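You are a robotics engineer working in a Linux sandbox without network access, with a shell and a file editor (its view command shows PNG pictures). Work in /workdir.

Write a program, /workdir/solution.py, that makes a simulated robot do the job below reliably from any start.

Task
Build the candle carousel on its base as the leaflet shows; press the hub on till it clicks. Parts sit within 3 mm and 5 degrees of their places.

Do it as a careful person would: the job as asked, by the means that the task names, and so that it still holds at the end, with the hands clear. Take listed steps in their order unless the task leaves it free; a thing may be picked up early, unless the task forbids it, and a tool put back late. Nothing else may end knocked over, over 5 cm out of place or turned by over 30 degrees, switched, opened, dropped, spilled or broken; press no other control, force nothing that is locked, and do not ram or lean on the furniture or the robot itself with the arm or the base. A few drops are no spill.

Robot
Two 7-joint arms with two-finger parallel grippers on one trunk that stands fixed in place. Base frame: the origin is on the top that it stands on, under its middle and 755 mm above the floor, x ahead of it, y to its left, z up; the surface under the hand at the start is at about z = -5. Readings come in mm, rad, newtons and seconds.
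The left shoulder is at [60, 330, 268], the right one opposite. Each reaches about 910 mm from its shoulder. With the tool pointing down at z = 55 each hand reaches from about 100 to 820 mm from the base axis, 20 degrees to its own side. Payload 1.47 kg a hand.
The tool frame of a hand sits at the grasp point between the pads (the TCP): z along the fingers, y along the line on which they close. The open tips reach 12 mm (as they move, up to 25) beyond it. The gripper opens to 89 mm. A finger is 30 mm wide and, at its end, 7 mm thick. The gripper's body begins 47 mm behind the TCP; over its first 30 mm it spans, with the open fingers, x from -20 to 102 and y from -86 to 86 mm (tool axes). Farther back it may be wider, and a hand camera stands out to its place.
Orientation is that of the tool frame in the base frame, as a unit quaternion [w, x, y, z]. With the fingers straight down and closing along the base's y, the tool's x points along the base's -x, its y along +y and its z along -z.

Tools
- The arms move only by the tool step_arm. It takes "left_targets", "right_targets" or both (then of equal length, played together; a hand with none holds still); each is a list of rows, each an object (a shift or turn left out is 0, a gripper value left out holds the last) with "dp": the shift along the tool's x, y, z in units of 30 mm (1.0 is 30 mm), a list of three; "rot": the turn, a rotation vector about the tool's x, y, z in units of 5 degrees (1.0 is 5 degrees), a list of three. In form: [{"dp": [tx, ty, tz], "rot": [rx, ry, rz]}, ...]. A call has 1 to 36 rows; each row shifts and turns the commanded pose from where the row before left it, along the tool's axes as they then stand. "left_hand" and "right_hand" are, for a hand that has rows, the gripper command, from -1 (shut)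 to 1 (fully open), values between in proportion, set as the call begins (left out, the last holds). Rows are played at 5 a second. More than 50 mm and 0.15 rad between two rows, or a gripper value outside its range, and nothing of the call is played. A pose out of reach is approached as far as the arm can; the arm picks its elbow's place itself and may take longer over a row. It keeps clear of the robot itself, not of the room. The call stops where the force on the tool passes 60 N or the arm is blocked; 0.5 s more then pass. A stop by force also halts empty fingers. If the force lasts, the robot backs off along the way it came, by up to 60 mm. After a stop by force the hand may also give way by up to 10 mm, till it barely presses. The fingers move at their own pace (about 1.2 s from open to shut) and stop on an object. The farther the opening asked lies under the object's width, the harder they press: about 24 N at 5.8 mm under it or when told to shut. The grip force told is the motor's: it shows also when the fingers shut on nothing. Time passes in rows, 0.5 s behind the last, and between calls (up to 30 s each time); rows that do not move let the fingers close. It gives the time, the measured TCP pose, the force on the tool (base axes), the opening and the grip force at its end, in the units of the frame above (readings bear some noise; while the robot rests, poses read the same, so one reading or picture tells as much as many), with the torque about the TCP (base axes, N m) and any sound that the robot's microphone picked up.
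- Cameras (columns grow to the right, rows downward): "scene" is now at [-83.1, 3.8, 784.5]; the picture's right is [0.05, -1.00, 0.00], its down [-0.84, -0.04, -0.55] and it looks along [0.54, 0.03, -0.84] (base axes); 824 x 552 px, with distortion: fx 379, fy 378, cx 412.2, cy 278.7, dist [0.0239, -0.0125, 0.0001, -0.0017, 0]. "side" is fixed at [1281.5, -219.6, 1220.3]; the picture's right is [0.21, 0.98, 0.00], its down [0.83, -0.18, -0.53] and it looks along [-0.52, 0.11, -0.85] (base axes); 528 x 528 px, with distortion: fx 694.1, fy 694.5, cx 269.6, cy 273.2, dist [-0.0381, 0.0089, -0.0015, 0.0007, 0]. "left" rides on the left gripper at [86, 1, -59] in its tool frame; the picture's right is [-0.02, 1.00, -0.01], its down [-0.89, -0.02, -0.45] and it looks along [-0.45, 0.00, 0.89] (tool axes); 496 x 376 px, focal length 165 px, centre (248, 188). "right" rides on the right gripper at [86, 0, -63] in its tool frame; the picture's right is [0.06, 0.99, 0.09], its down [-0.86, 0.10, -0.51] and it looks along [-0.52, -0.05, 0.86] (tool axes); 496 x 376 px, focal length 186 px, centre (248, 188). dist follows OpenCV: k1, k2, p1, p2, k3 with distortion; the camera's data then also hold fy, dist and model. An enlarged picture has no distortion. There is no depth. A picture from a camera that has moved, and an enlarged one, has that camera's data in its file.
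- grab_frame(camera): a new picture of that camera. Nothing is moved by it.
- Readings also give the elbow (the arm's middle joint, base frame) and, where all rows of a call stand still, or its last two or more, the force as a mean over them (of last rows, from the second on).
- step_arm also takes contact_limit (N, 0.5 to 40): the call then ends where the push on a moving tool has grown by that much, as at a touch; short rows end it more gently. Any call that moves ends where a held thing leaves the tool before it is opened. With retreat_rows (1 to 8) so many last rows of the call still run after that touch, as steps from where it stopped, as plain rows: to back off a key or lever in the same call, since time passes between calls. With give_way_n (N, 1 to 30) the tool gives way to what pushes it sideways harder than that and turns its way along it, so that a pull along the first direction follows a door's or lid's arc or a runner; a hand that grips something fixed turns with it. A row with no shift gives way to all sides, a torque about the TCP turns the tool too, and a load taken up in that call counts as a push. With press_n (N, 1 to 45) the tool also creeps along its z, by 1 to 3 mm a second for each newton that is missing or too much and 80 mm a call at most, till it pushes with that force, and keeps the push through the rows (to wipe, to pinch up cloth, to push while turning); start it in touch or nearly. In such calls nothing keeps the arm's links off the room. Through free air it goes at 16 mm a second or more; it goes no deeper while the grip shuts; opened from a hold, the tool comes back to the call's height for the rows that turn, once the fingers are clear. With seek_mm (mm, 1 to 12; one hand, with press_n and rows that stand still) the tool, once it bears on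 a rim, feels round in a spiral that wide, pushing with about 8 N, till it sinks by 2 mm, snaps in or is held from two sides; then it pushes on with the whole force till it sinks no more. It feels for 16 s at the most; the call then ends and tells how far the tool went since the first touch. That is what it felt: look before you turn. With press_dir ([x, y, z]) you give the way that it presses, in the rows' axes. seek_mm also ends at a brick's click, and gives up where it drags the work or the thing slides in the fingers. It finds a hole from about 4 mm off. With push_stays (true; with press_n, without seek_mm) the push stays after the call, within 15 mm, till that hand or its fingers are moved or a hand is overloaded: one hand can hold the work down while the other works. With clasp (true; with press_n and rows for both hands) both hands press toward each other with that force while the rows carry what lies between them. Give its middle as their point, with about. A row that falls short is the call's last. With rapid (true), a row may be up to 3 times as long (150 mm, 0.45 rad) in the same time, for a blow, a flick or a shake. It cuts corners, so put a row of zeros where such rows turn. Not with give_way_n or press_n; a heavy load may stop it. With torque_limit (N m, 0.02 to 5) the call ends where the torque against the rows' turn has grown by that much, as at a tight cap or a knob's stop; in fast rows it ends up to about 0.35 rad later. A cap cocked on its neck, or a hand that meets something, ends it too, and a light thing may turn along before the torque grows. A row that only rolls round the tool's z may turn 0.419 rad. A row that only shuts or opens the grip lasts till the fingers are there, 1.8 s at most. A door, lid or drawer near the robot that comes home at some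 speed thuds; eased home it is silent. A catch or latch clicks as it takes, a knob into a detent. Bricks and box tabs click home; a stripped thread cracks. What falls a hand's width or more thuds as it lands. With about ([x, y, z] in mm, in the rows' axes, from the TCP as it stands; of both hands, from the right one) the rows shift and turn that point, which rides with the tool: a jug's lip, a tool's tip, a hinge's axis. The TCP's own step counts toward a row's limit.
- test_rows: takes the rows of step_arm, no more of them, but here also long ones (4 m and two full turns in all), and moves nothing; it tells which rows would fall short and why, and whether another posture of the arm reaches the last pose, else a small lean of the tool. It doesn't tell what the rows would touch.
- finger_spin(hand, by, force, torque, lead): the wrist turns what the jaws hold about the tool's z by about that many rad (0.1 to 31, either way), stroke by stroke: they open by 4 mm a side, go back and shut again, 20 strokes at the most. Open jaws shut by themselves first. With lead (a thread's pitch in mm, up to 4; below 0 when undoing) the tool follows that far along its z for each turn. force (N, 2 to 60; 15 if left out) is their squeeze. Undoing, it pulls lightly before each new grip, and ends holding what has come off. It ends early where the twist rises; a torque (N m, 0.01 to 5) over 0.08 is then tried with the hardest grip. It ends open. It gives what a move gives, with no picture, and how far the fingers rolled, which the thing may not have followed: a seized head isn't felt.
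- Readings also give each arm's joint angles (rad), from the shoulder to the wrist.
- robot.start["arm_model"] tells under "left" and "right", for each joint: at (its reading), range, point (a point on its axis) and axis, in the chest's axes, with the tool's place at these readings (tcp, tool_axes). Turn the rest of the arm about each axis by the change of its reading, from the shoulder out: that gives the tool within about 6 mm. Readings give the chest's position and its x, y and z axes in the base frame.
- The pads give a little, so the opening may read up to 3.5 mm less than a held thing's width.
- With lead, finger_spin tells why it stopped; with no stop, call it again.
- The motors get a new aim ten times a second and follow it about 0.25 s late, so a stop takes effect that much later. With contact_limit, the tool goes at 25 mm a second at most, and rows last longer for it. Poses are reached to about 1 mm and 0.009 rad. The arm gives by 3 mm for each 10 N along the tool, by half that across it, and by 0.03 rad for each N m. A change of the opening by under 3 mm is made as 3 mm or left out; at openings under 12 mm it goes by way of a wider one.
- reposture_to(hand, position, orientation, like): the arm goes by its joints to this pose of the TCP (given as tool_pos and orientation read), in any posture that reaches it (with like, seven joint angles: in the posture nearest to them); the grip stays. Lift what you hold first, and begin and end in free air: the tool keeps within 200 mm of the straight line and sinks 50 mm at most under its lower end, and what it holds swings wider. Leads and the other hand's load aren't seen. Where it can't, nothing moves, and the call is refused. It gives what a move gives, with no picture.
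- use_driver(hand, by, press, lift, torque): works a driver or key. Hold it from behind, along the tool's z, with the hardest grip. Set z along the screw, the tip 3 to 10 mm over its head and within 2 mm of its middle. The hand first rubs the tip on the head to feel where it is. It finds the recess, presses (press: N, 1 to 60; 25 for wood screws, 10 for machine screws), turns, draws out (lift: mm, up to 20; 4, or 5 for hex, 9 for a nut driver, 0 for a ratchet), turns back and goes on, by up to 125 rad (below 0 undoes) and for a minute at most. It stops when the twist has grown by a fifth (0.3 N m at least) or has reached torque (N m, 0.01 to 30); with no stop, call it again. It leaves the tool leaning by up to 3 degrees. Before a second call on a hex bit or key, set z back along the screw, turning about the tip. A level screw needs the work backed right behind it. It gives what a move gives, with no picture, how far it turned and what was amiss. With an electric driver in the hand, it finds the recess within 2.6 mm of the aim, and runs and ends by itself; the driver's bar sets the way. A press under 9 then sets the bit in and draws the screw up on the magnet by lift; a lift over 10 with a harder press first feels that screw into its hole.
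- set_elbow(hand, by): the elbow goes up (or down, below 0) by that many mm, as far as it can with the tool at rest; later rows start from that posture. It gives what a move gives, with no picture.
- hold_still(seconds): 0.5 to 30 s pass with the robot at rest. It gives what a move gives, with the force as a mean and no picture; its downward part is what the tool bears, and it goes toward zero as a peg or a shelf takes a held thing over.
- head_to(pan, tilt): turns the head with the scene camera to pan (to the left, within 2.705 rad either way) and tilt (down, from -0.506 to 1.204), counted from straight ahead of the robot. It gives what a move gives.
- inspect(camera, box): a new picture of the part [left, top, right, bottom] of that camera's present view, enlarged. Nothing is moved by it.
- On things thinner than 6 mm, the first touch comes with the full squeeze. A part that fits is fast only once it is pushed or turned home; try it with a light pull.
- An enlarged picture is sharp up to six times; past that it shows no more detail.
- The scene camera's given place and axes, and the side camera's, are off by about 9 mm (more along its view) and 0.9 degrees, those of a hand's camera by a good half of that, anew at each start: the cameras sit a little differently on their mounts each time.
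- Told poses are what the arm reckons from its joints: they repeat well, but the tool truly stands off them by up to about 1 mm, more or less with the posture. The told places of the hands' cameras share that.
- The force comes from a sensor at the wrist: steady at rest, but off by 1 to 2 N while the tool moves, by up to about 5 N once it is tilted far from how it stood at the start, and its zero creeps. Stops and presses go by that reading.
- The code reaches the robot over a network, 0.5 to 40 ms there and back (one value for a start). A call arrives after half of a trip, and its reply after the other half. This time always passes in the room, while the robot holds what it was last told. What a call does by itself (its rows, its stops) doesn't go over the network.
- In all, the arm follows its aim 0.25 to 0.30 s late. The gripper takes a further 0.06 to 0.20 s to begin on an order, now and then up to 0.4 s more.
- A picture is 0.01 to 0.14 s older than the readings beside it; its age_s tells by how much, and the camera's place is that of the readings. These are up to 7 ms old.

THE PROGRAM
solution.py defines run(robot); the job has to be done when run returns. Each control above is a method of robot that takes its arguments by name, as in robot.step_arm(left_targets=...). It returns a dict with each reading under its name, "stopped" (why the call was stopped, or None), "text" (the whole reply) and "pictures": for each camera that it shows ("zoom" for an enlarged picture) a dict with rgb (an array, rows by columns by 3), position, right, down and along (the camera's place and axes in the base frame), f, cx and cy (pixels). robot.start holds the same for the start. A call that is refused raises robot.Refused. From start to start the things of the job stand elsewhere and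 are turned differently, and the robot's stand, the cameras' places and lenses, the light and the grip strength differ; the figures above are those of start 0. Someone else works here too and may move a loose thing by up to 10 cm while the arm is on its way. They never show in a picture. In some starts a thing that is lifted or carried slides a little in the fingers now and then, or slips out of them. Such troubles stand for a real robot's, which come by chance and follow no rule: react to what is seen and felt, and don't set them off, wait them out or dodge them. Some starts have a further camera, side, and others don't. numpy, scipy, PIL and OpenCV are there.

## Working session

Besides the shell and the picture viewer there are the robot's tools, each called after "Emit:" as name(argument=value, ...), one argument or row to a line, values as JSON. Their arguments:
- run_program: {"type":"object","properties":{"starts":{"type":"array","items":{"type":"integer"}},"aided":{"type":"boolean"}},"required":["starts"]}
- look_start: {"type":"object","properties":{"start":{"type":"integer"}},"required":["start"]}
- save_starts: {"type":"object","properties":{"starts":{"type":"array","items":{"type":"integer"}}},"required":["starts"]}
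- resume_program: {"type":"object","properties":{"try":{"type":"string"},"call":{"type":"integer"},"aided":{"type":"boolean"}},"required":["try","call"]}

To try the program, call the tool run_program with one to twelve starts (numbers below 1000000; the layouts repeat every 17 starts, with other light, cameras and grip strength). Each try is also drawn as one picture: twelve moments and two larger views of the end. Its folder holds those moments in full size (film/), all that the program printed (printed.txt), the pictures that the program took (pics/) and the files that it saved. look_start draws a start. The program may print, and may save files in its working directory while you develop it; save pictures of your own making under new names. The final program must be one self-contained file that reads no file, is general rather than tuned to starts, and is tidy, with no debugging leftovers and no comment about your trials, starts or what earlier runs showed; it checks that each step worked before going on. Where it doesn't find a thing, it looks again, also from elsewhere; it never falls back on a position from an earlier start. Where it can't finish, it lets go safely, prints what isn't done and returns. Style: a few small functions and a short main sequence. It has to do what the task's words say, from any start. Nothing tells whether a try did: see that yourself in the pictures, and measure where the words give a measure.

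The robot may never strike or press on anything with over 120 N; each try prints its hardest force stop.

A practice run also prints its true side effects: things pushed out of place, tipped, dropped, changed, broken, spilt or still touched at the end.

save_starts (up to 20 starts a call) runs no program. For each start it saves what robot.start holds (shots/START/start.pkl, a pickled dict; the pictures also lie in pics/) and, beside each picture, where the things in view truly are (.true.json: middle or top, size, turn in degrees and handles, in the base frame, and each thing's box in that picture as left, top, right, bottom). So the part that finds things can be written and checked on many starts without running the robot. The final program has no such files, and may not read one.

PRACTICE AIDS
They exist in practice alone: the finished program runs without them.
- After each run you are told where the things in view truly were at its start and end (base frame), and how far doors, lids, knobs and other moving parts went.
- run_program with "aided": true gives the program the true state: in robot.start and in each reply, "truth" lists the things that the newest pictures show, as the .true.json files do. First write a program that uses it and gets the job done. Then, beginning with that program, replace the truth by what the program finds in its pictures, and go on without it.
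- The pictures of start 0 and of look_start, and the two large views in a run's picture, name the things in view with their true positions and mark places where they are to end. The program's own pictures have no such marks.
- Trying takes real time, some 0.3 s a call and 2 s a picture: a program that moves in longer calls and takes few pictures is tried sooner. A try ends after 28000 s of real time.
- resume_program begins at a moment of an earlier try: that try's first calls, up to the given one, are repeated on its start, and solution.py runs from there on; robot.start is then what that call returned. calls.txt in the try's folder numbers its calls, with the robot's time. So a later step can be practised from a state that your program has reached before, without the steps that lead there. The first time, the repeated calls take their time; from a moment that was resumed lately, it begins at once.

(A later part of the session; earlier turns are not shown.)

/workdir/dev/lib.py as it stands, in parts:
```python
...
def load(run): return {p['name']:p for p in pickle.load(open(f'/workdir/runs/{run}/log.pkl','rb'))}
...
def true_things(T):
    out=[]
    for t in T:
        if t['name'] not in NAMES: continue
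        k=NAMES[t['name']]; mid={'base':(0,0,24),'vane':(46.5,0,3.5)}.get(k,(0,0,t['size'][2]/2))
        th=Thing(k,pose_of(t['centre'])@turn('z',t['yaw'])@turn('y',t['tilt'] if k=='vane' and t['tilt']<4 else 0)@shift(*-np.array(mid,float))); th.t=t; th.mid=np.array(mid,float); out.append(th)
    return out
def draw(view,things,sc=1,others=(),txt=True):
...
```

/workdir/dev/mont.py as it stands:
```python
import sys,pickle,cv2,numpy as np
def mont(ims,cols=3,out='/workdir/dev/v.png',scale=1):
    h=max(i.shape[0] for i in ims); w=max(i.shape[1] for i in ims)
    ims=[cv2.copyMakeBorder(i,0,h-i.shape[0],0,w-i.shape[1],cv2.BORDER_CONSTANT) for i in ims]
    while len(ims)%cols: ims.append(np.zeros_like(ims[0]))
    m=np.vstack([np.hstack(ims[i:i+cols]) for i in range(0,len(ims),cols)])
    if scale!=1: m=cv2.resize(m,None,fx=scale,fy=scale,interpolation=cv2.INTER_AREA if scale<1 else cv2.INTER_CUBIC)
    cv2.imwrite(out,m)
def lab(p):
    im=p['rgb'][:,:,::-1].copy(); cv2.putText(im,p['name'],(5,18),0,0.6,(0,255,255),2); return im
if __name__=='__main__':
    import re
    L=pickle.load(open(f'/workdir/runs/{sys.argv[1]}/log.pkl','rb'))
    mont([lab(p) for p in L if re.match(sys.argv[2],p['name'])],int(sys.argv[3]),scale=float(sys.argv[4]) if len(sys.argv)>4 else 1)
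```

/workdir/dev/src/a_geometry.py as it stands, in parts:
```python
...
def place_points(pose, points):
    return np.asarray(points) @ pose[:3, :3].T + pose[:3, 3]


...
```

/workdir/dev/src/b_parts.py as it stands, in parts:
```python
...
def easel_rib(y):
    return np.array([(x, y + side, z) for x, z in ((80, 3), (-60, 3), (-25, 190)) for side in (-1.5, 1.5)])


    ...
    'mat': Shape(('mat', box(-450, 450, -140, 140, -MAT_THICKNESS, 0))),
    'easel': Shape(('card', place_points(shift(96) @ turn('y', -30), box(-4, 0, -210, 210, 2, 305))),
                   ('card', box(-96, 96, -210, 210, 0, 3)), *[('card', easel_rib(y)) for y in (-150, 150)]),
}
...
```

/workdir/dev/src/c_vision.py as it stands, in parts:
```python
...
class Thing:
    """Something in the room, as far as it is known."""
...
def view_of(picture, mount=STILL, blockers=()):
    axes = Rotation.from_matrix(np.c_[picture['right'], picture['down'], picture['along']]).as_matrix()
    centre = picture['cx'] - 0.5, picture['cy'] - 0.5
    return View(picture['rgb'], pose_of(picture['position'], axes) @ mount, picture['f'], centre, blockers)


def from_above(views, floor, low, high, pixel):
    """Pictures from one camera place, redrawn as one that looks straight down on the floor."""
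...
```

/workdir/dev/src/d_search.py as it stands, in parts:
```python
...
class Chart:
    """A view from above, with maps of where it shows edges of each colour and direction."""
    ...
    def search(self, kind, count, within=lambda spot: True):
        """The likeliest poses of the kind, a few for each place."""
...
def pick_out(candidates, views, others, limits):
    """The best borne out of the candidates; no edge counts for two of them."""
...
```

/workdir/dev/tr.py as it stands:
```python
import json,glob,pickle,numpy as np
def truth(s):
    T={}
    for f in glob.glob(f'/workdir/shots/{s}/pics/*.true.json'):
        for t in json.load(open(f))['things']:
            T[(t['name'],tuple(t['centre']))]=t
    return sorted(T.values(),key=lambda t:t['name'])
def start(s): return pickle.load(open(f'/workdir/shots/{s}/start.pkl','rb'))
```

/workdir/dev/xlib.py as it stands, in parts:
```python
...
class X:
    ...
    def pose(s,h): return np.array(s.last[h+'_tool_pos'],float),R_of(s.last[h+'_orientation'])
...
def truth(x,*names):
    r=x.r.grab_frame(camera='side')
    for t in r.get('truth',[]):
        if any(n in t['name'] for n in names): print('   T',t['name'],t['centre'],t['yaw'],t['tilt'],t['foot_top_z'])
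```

View /workdir/dev/v.png

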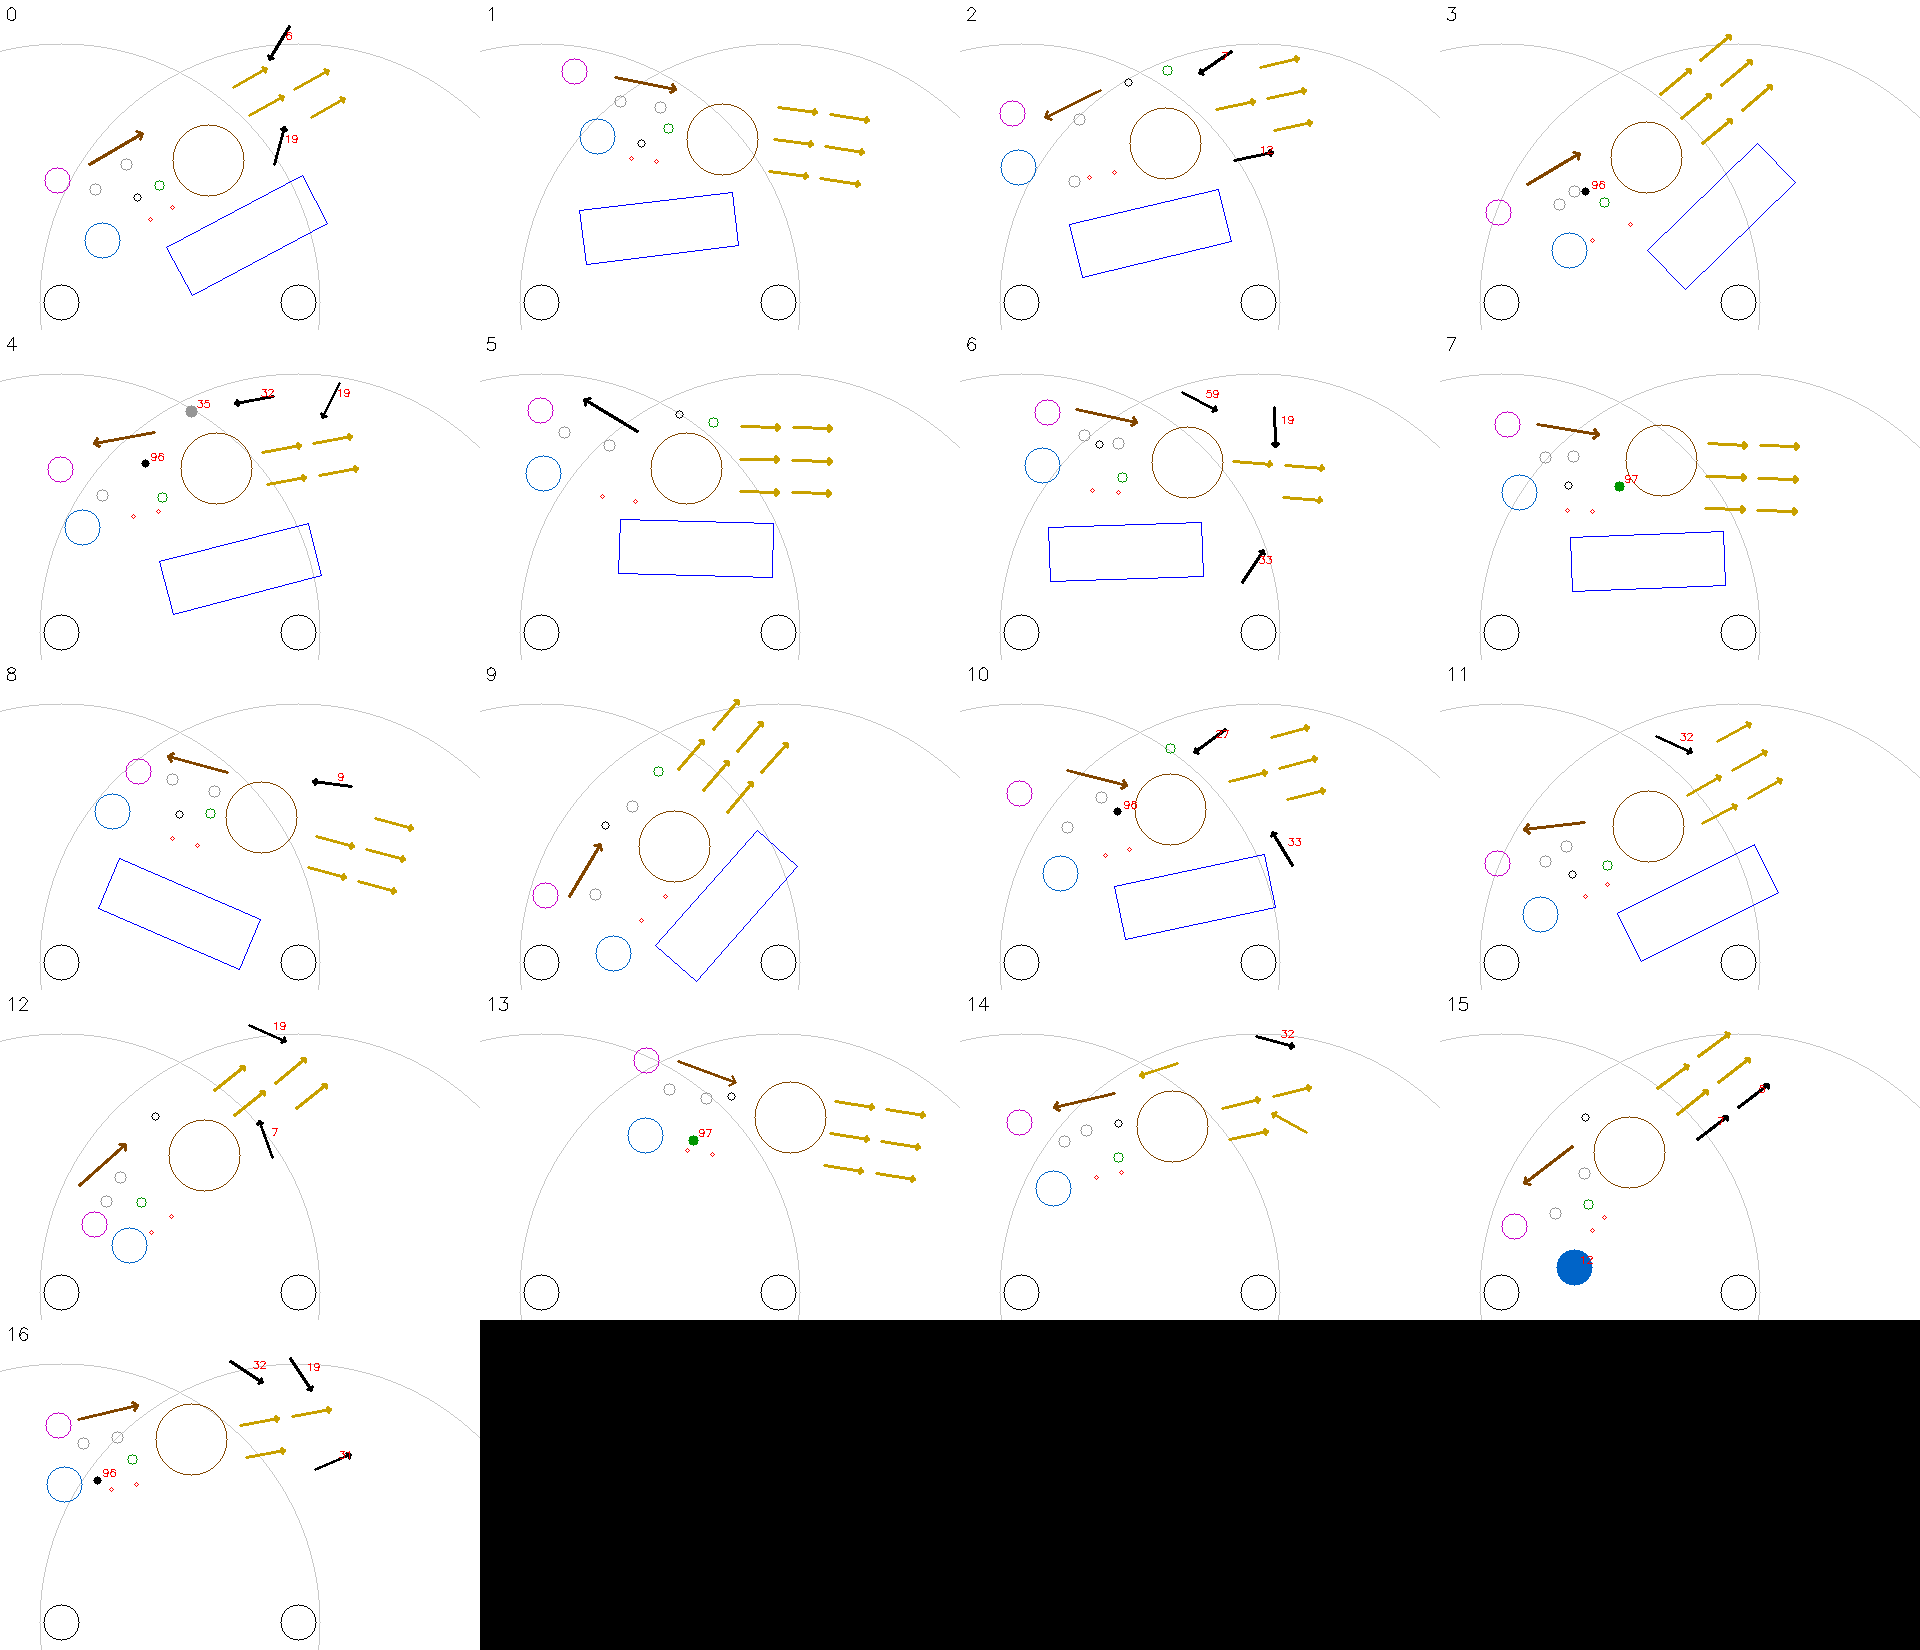

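```bash
cd /workdir/dev; python - <<'EOF'
import re
s=open('src/b_parts.py').read()
s=s.replace("((80, 3), (-60, 3), (-25, 190))","((88, 3), (-69, 3), (-17, 190))")
s=s.replace("box(-4, 0, -210, 210, 2, 305)","box(-4, 0, -213, 213, 2, 299)").replace("box(-96, 96, -210, 210, 0, 3)","box(-98, 96, -210, 210, 0, 3)").replace("for y in (-150, 150)","for y in (-138, 138)")
open('src/b_parts.py','w').write(s)
EOF
cat > t6.py <<'EOF'
from lib import *
C=pickle.load(open('head_cal.pkl','rb')); B=pickle.load(open('big.pkl','rb')); ims=[]
COUNTS={'turntable':1,'snowman':1,'fir':1,'tealight':2,'post':2,'beam':1,'hub':1,'vane':6}
for s in map(int,sys.argv[1:]):
    t0=time.time()
    L=load(f'014_start{s}'); mount,TT=C[s]; V=[view_of(p,mount) for n,p in L.items() if n.startswith('tile')]
    base=Thing('base',[p for k,p in TT if k=='base'][0]); z=base.pose[2,3]
    easel=Thing('easel',B[s][2][1])
    ch=Chart(V,z,(50,-750),(880,450),3)
    cands=[]
    for k,n in COUNTS.items():
        t1=time.time(); c=ch.search(k,4+4*n,lambda p:norm(p[:2]-base.pose[:2,3])<620); cands+=c
        #print(k,len(c),round(time.time()-t1,1))
    t1=time.time()
    fine=from_above(V,z,ch.low,ch.high,0.75)
    got=pick_out(cands,[fine],[base,easel],COUNTS)
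    print('start',s,'search',round(t1-t0,1),'pick',round(time.time()-t1,1))
    for t in true_things(tr.truth(s)):
        if t.kind=='base': continue
        c=np.array(t.t['centre']); g=[(norm(place_points(x.pose,t.mid)-c),x) for x in got if x.kind==t.kind]
        d,x=min(g,key=lambda a:a[0]) if g else (999,None)
        print(f"{t.kind[:4]}:{d:.0f}/{x.score if x else 0:.2f}",end=' ')
    print()
    ims.append(cv2.resize(draw(fine,got,1,[base,easel]),None,fx=.6,fy=.6,interpolation=cv2.INTER_AREA))
mont(ims,2)
EOF
python t6.py 0 1 2 3 4 5 6 7 9 10 11
```

```text
start 0 search 13.0 pick 2.2
beam:6/0.84 fir:3/0.79 post:4/0.83 post:5/0.85 snow:6/0.67 turn:2/0.77 vane:15/0.72 vane:7/0.80 vane:4/0.80 vane:115/0.72 vane:6/0.73 vane:15/0.75 teal:6/0.76 teal:5/0.71 hub:2/0.85 
start 1 search 9.2 pick 2.1
beam:8/0.76 fir:1/0.61 post:5/0.81 post:6/0.76 snow:2/0.69 turn:4/0.80 vane:1/0.72 vane:9/0.80 vane:8/0.81 vane:6/0.67 vane:10/0.77 vane:13/0.65 teal:9/0.72 teal:9/0.64 hub:3/0.77 
start 2 search 8.7 pick 2.3
beam:7/0.75 fir:3/0.77 post:5/0.84 post:4/0.80 snow:3/0.75 turn:1/0.83 vane:5/0.62 vane:11/0.79 vane:7/0.67 vane:6/0.69 vane:10/0.78 vane:14/0.79 teal:10/0.69 teal:4/0.58 hub:2/0.83 
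start 3 search 9.4 pick 2.2
beam:4/0.76 fir:7/0.70 post:1/0.84 post:2/0.75 snow:2/0.64 turn:2/0.78 vane:12/0.80 vane:12/0.81 vane:11/0.82 vane:4/0.71 vane:5/0.73 vane:14/0.74 teal:2/0.67 teal:5/0.67 hub:1/0.83 
start 4 search 10.0 pick 2.4
beam:1/0.74 fir:1/0.42 post:5/0.78 post:6/0.72 snow:1/0.69 turn:2/0.78 vane:153/0.78 vane:4/0.78 vane:11/0.81 vane:1/0.64 vane:9/0.77 vane:4/0.78 teal:188/0.45 teal:10/0.59 hub:3/0.82 
start 5 search 9.5 pick 2.3
beam:10/0.75 fir:3/0.72 post:1/0.87 post:5/0.82 snow:1/0.68 turn:3/0.83 vane:10/0.74 vane:11/0.79 vane:4/0.81 vane:12/0.72 vane:11/0.78 vane:14/0.80 teal:6/0.66 teal:5/0.64 hub:3/0.81 
start 6 search 9.8 pick 2.5
beam:7/0.80 fir:0/0.47 post:5/0.76 post:5/0.78 snow:3/0.71 turn:3/0.84 vane:15/0.52 vane:11/0.78 vane:239/0.72 vane:5/0.68 vane:11/0.75 vane:10/0.72 teal:6/0.69 teal:5/0.67 hub:4/0.82 
start 7 search 9.9 pick 2.4
beam:7/0.72 fir:3/0.50 post:5/0.79 post:5/0.80 snow:8/0.69 turn:0/0.84 vane:9/0.75 vane:8/0.78 vane:3/0.81 vane:4/0.73 vane:9/0.75 vane:3/0.76 teal:5/0.64 teal:7/0.61 hub:2/0.81 
start 9 search 8.8 pick 2.2
beam:5/0.80 fir:4/0.74 post:1/0.81 post:5/0.87 snow:3/0.67 turn:3/0.84 vane:13/0.84 vane:13/0.85 vane:12/0.86 vane:16/0.77 vane:14/0.80 vane:14/0.82 teal:264/0.69 teal:2/0.69 hub:1/0.82 
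start 10 search 9.7 pick 2.4
beam:8/0.78 fir:3/0.79 post:4/0.84 post:4/0.82 snow:3/0.64 turn:3/0.81 vane:3/0.62 vane:12/0.78 vane:176/0.77 vane:18/0.67 vane:16/0.72 vane:15/0.77 teal:7/0.74 teal:3/0.56 hub:2/0.83 
start 11 search 9.7 pick 2.4
beam:6/0.78 fir:1/0.41 post:3/0.80 post:4/0.79 snow:6/0.66 turn:1/0.82 vane:142/0.76 vane:4/0.76 vane:10/0.79 vane:4/0.65 vane:5/0.72 vane:13/0.75 teal:6/0.63 teal:5/0.59 hub:0/0.80 
```

View /workdir/dev/v.png

```text
read_image /workdir/dev/v.png failed: ret.returncode=1, ret.stderr=b'convert: the picture is 1328x5760 pixels; each side may be at most 4096\n'
```

```bash
cd /workdir/dev; sed -i 's/fx=.6,fy=.6/fx=.55,fy=.55/; s/mont(ims,2)/mont([np.rot90(i).copy() for i in ims],2)/' t6.py; python t6.py 0 4 6 9 10 11 >/dev/null
```

```text
(no output)
```

View /workdir/dev/v.png

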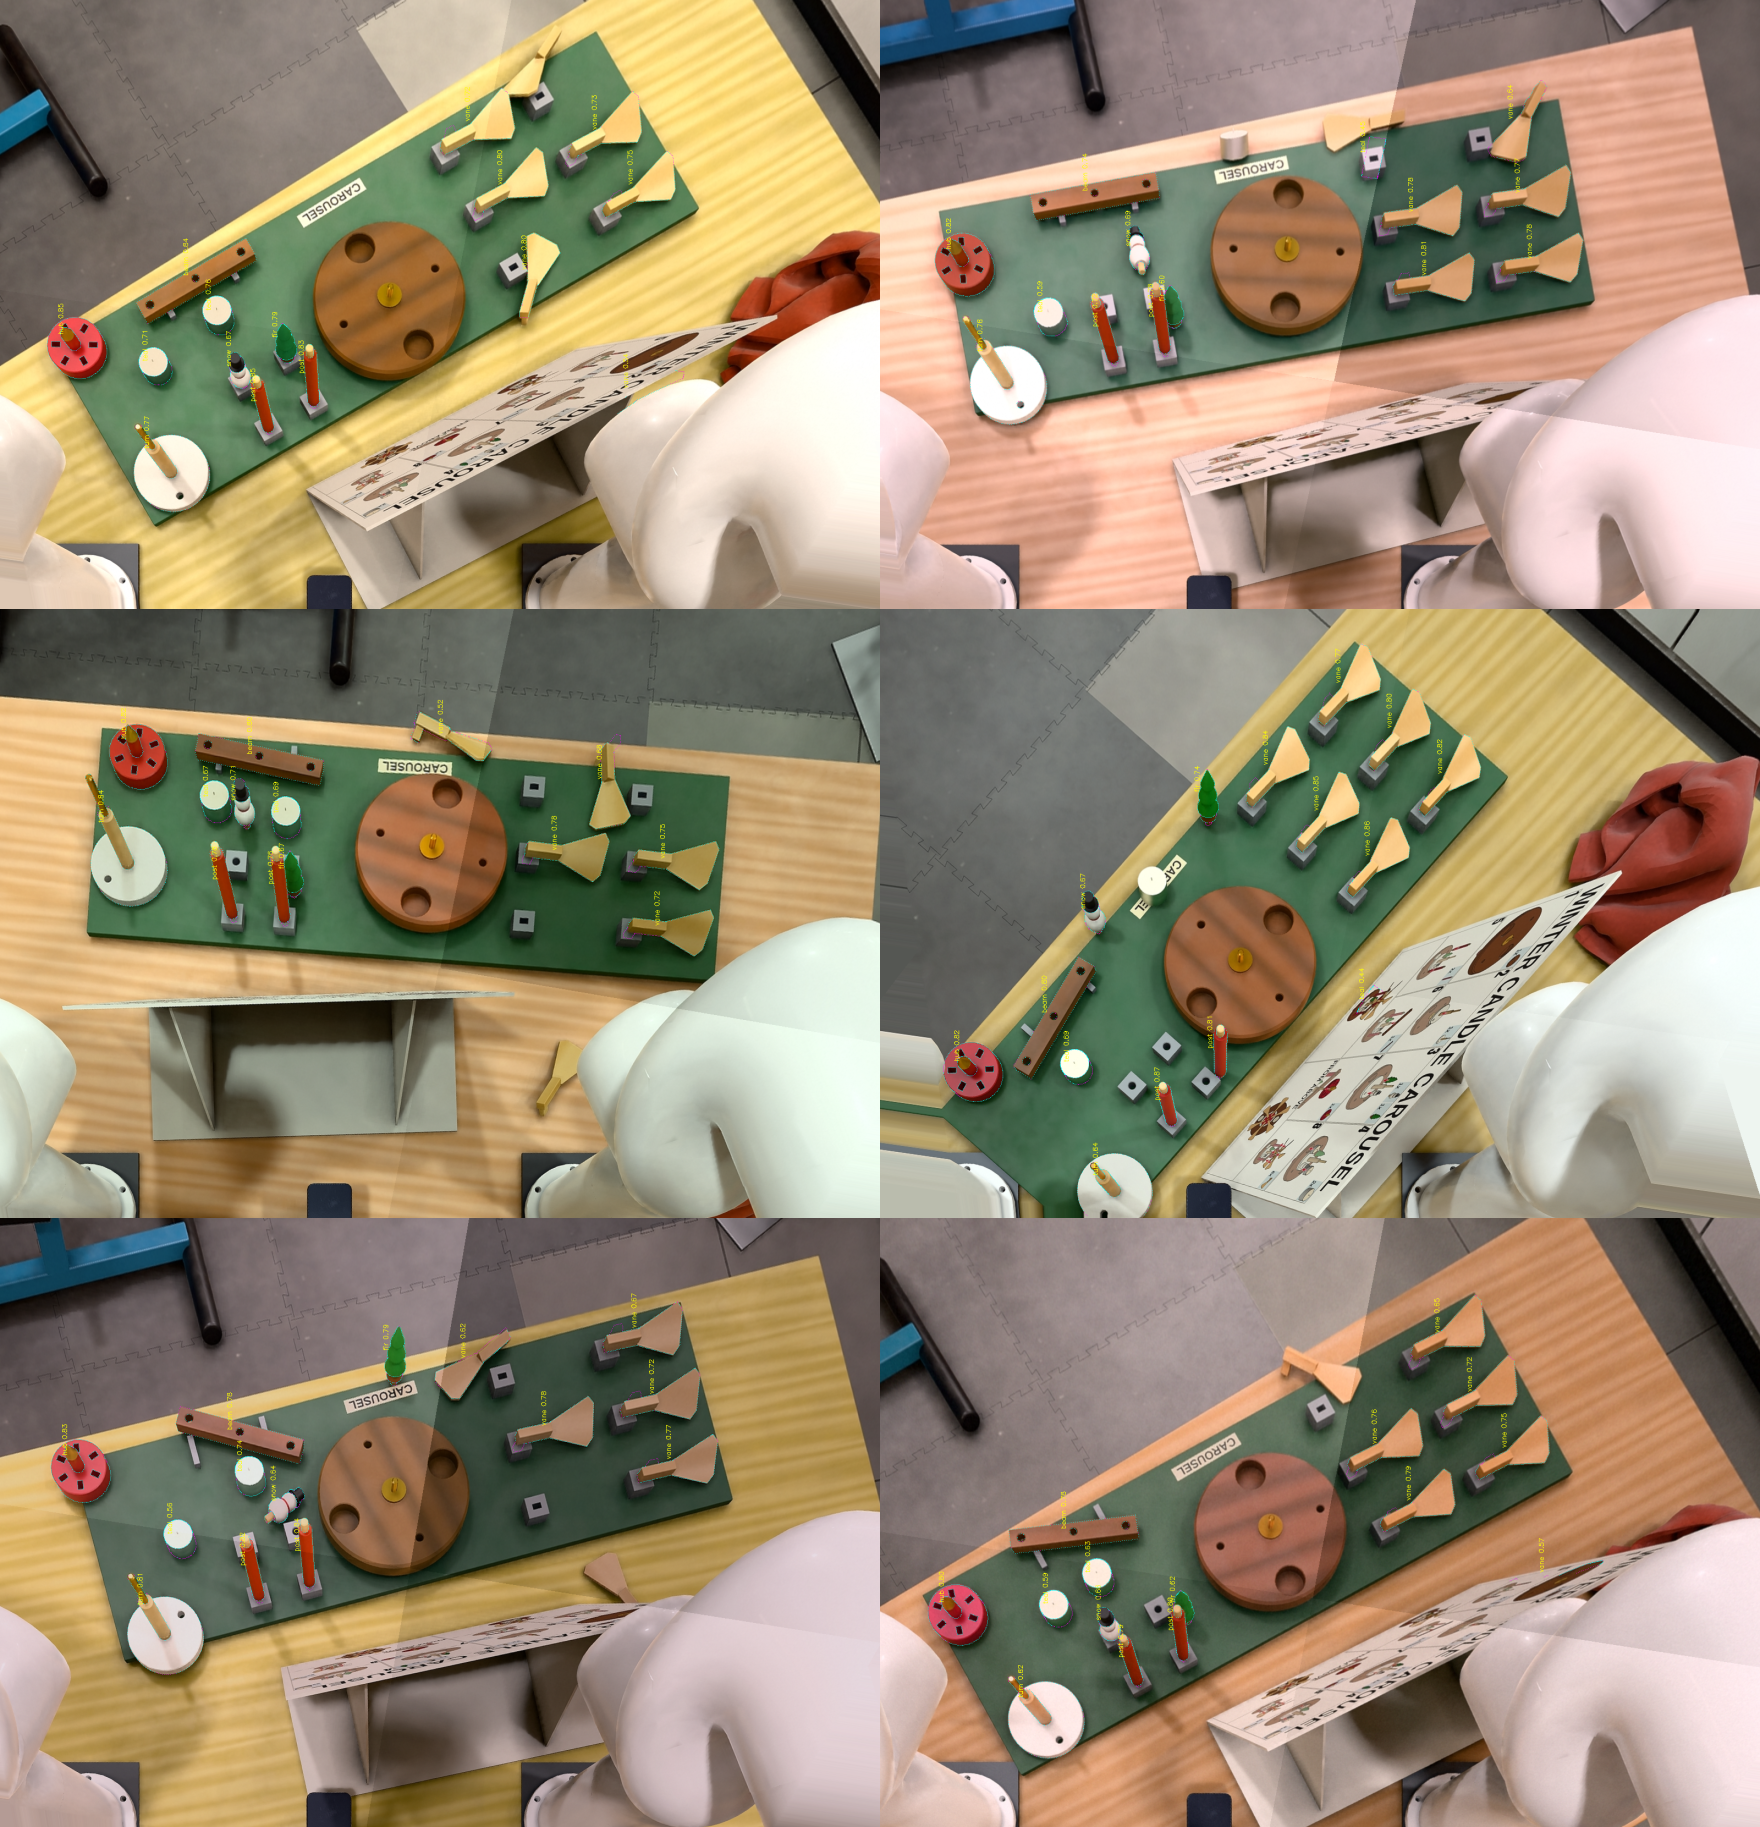

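```bash
cd /workdir; df -h . | tail -1; du -sh runs; ls runs/013_start0 runs/013_start0/pics | head -30; cat runs/013_start0/calls.txt | sed -n '20,40p' | cut -c1-220; python - <<'EOF'
import pickle
for r in ('013_start0','014_start0'):
    L=pickle.load(open(f'/workdir/runs/{r}/log.pkl','rb'))
    print({(p['rgb'].shape) for p in L}, L[0].keys())
EOF
grep -h STOPPED runs/*/printed.txt | cut -c1-120 | sort | uniq -c | sort -rn | head; grep -h -E "grasp|touch|press" runs/013_start0/printed.txt | cut -c1-330 | head -12
```

```text
/dev/vda        252G  2.0G   80G   3% /
387M	runs
runs/013_start0:
calls.txt
film
film.png
log.pkl
pics
printed.txt
solution.py

runs/013_start0/pics:
094_side.json
094_side.png
109_left.json
109_left.png
110_zoom.json
110_zoom.png
111_right.json
111_right.png
117_zoom.json
117_zoom.png
121_zoom.json
121_zoom.png
124_zoom.json
124_zoom.png
145_side.json
145_side.png
168_side.json
168_side.png
182_zoom.json
182_zoom.png
20 30.4 s step_arm
21 31.4 s step_arm
22 31.4 s grab_frame
23 33.6 s reposture_to
24 34.6 s hold_still
25 34.6 s inspect
26 36.4 s reposture_to
27 37.3 s step_arm
28 38.9 s step_arm
29 39.6 s step_arm
30 40.4 s step_arm
31 41.1 s step_arm
32 42.4 s step_arm
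33 43.8 s step_arm
34 45.1 s step_arm
35 48.0 s reposture_to
36 49.1 s step_arm
37 49.8 s step_arm
38 50.6 s step_arm
39 51.3 s step_arm
40 52.1 s step_arm
{(376, 496, 3)} dict_keys(['position', 'right', 'down', 'along', 'f', 'cx', 'cy', 'age_s', 'rgb', 'name', 'hand', 'truth', 'tool', 'gap', 'q'])
{(552, 824, 3), (549, 824, 3)} dict_keys(['position', 'right', 'down', 'along', 'f', 'cx', 'cy', 'fy', 'dist', 'model', 'age_s', 'rgb', 'name', 'hand', 'truth'])
      4 STOPPED stopped in row 7 (left hand): the force on the tool changed by as much
      2 STOPPED stopped in row 2 (left hand): the force on the tool passed its limit at 63 N (the readings are from after the st
      1 STOPPED stopped in row 9 (left hand): the force on the tool changed by as much as was asked; the commanded pose now lies
      1 STOPPED stopped in row 9 (left hand): the force on the tool changed by as much
      1 STOPPED stopped in row 7 (right hand): the force on the tool changed by as muc
      1 STOPPED stopped in row 7 (left hand): the force on the tool passed its limit at 73 N (the readings are from after the st
      1 STOPPED stopped in row 3 (left hand): the force on the tool changed by as much as was asked; the commanded pose now lies
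      1 STOPPED stopped in row 2 (left hand): the force on the tool passed its limit at 67 N (the readings are from after the st
grasp t112.6 p[442.6 150.6  41.5] F[ 0.   0.3 -0.2] M[-0.03  0.    0.  ] gap36.9 g22.7
touch t157.4 p[518.6 -38.9  62.3] F[0.2 0.  0.4] M[0.03 0.05 0.  ] gap36.9 g23.2 [-0.37  0.16 -0.5 ] ["stopped in row 7 (left hand): the force on the tool changed by as much as was asked; the commanded pose now lies on the row's line, as far along as the tool got"]
press t158.9 p[519.1 -39.3  62.3] F[-1.6  0.5  4.8] M[0.07 0.09 0.03] gap36.9 g22.8 [ 0.13 -0.24 -0.5 ] []
grasp t175.1 p[374.8 235.6  40.9] F[0.3 0.1 0.2] M[0.01 0.03 0.  ] gap36.9 g23.5
touch t186.7 p[ 392.6 -115.7   62.4] F[ 0.2 -0.4  0.3] M[0.06 0.03 0.  ] gap36.9 g23.8 [ 0.57  0.24 -0.4 ] ["stopped in row 7 (left hand): the force on the tool changed by as much as was asked; the commanded pose now lies on the row's line, as far along as the tool got"]
press t188.2 p[ 393.  -116.1   62.4] F[-1.2  1.6  5.3] M[ 0.1   0.06 -0.01] gap36.9 g24.1 [ 0.97 -0.16 -0.4 ] []
grasp t203.6 p[325.8  22.  127.4] F[ 0.3 -0.5 -0.4] M[0.08 0.05 0.  ] gap15.9 g23.8
touch t250.4 p[ 492.3 -138.   141.9] F[ 0.7 -0.4 -0.1] M[-0.02  0.05  0.  ] gap15.9 g23.9 [ 0.54 -0.62  1.  ] ["stopped in row 7 (left hand): the force on the tool changed by as much as was asked; the commanded pose now lies on the row's line, as far along as the tool got"]
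press t252.0 p[ 493.4 -139.7  141.8] F[-0.7  0.8  9.8] M[0.05 0.12 0.  ] gap15.9 g23.7 [ 1.64 -2.32  0.9 ] []
grasp t265.8 p[290.3  83.  126.8] F[ 0.4 -0.1 -0.4] M[0.03 0.07 0.  ] gap15.9 g24.0
touch t280.9 p[419.9 -18.6 141.5] F[0.2 0.  0. ] M[0.03 0.02 0.  ] gap15.9 g23.9 [ 0.66 -0.98  0.6 ] ["stopped in row 7 (left hand): the force on the tool changed by as much as was asked; the commanded pose now lies on the row's line, as far along as the tool got"]
press t282.5 p[421.  -19.3 141.3] F[-0.5  0.9 10.1] M[ 0.14  0.02 -0.01] gap15.9 g24.5 [ 1.76 -1.68  0.4 ] []
```

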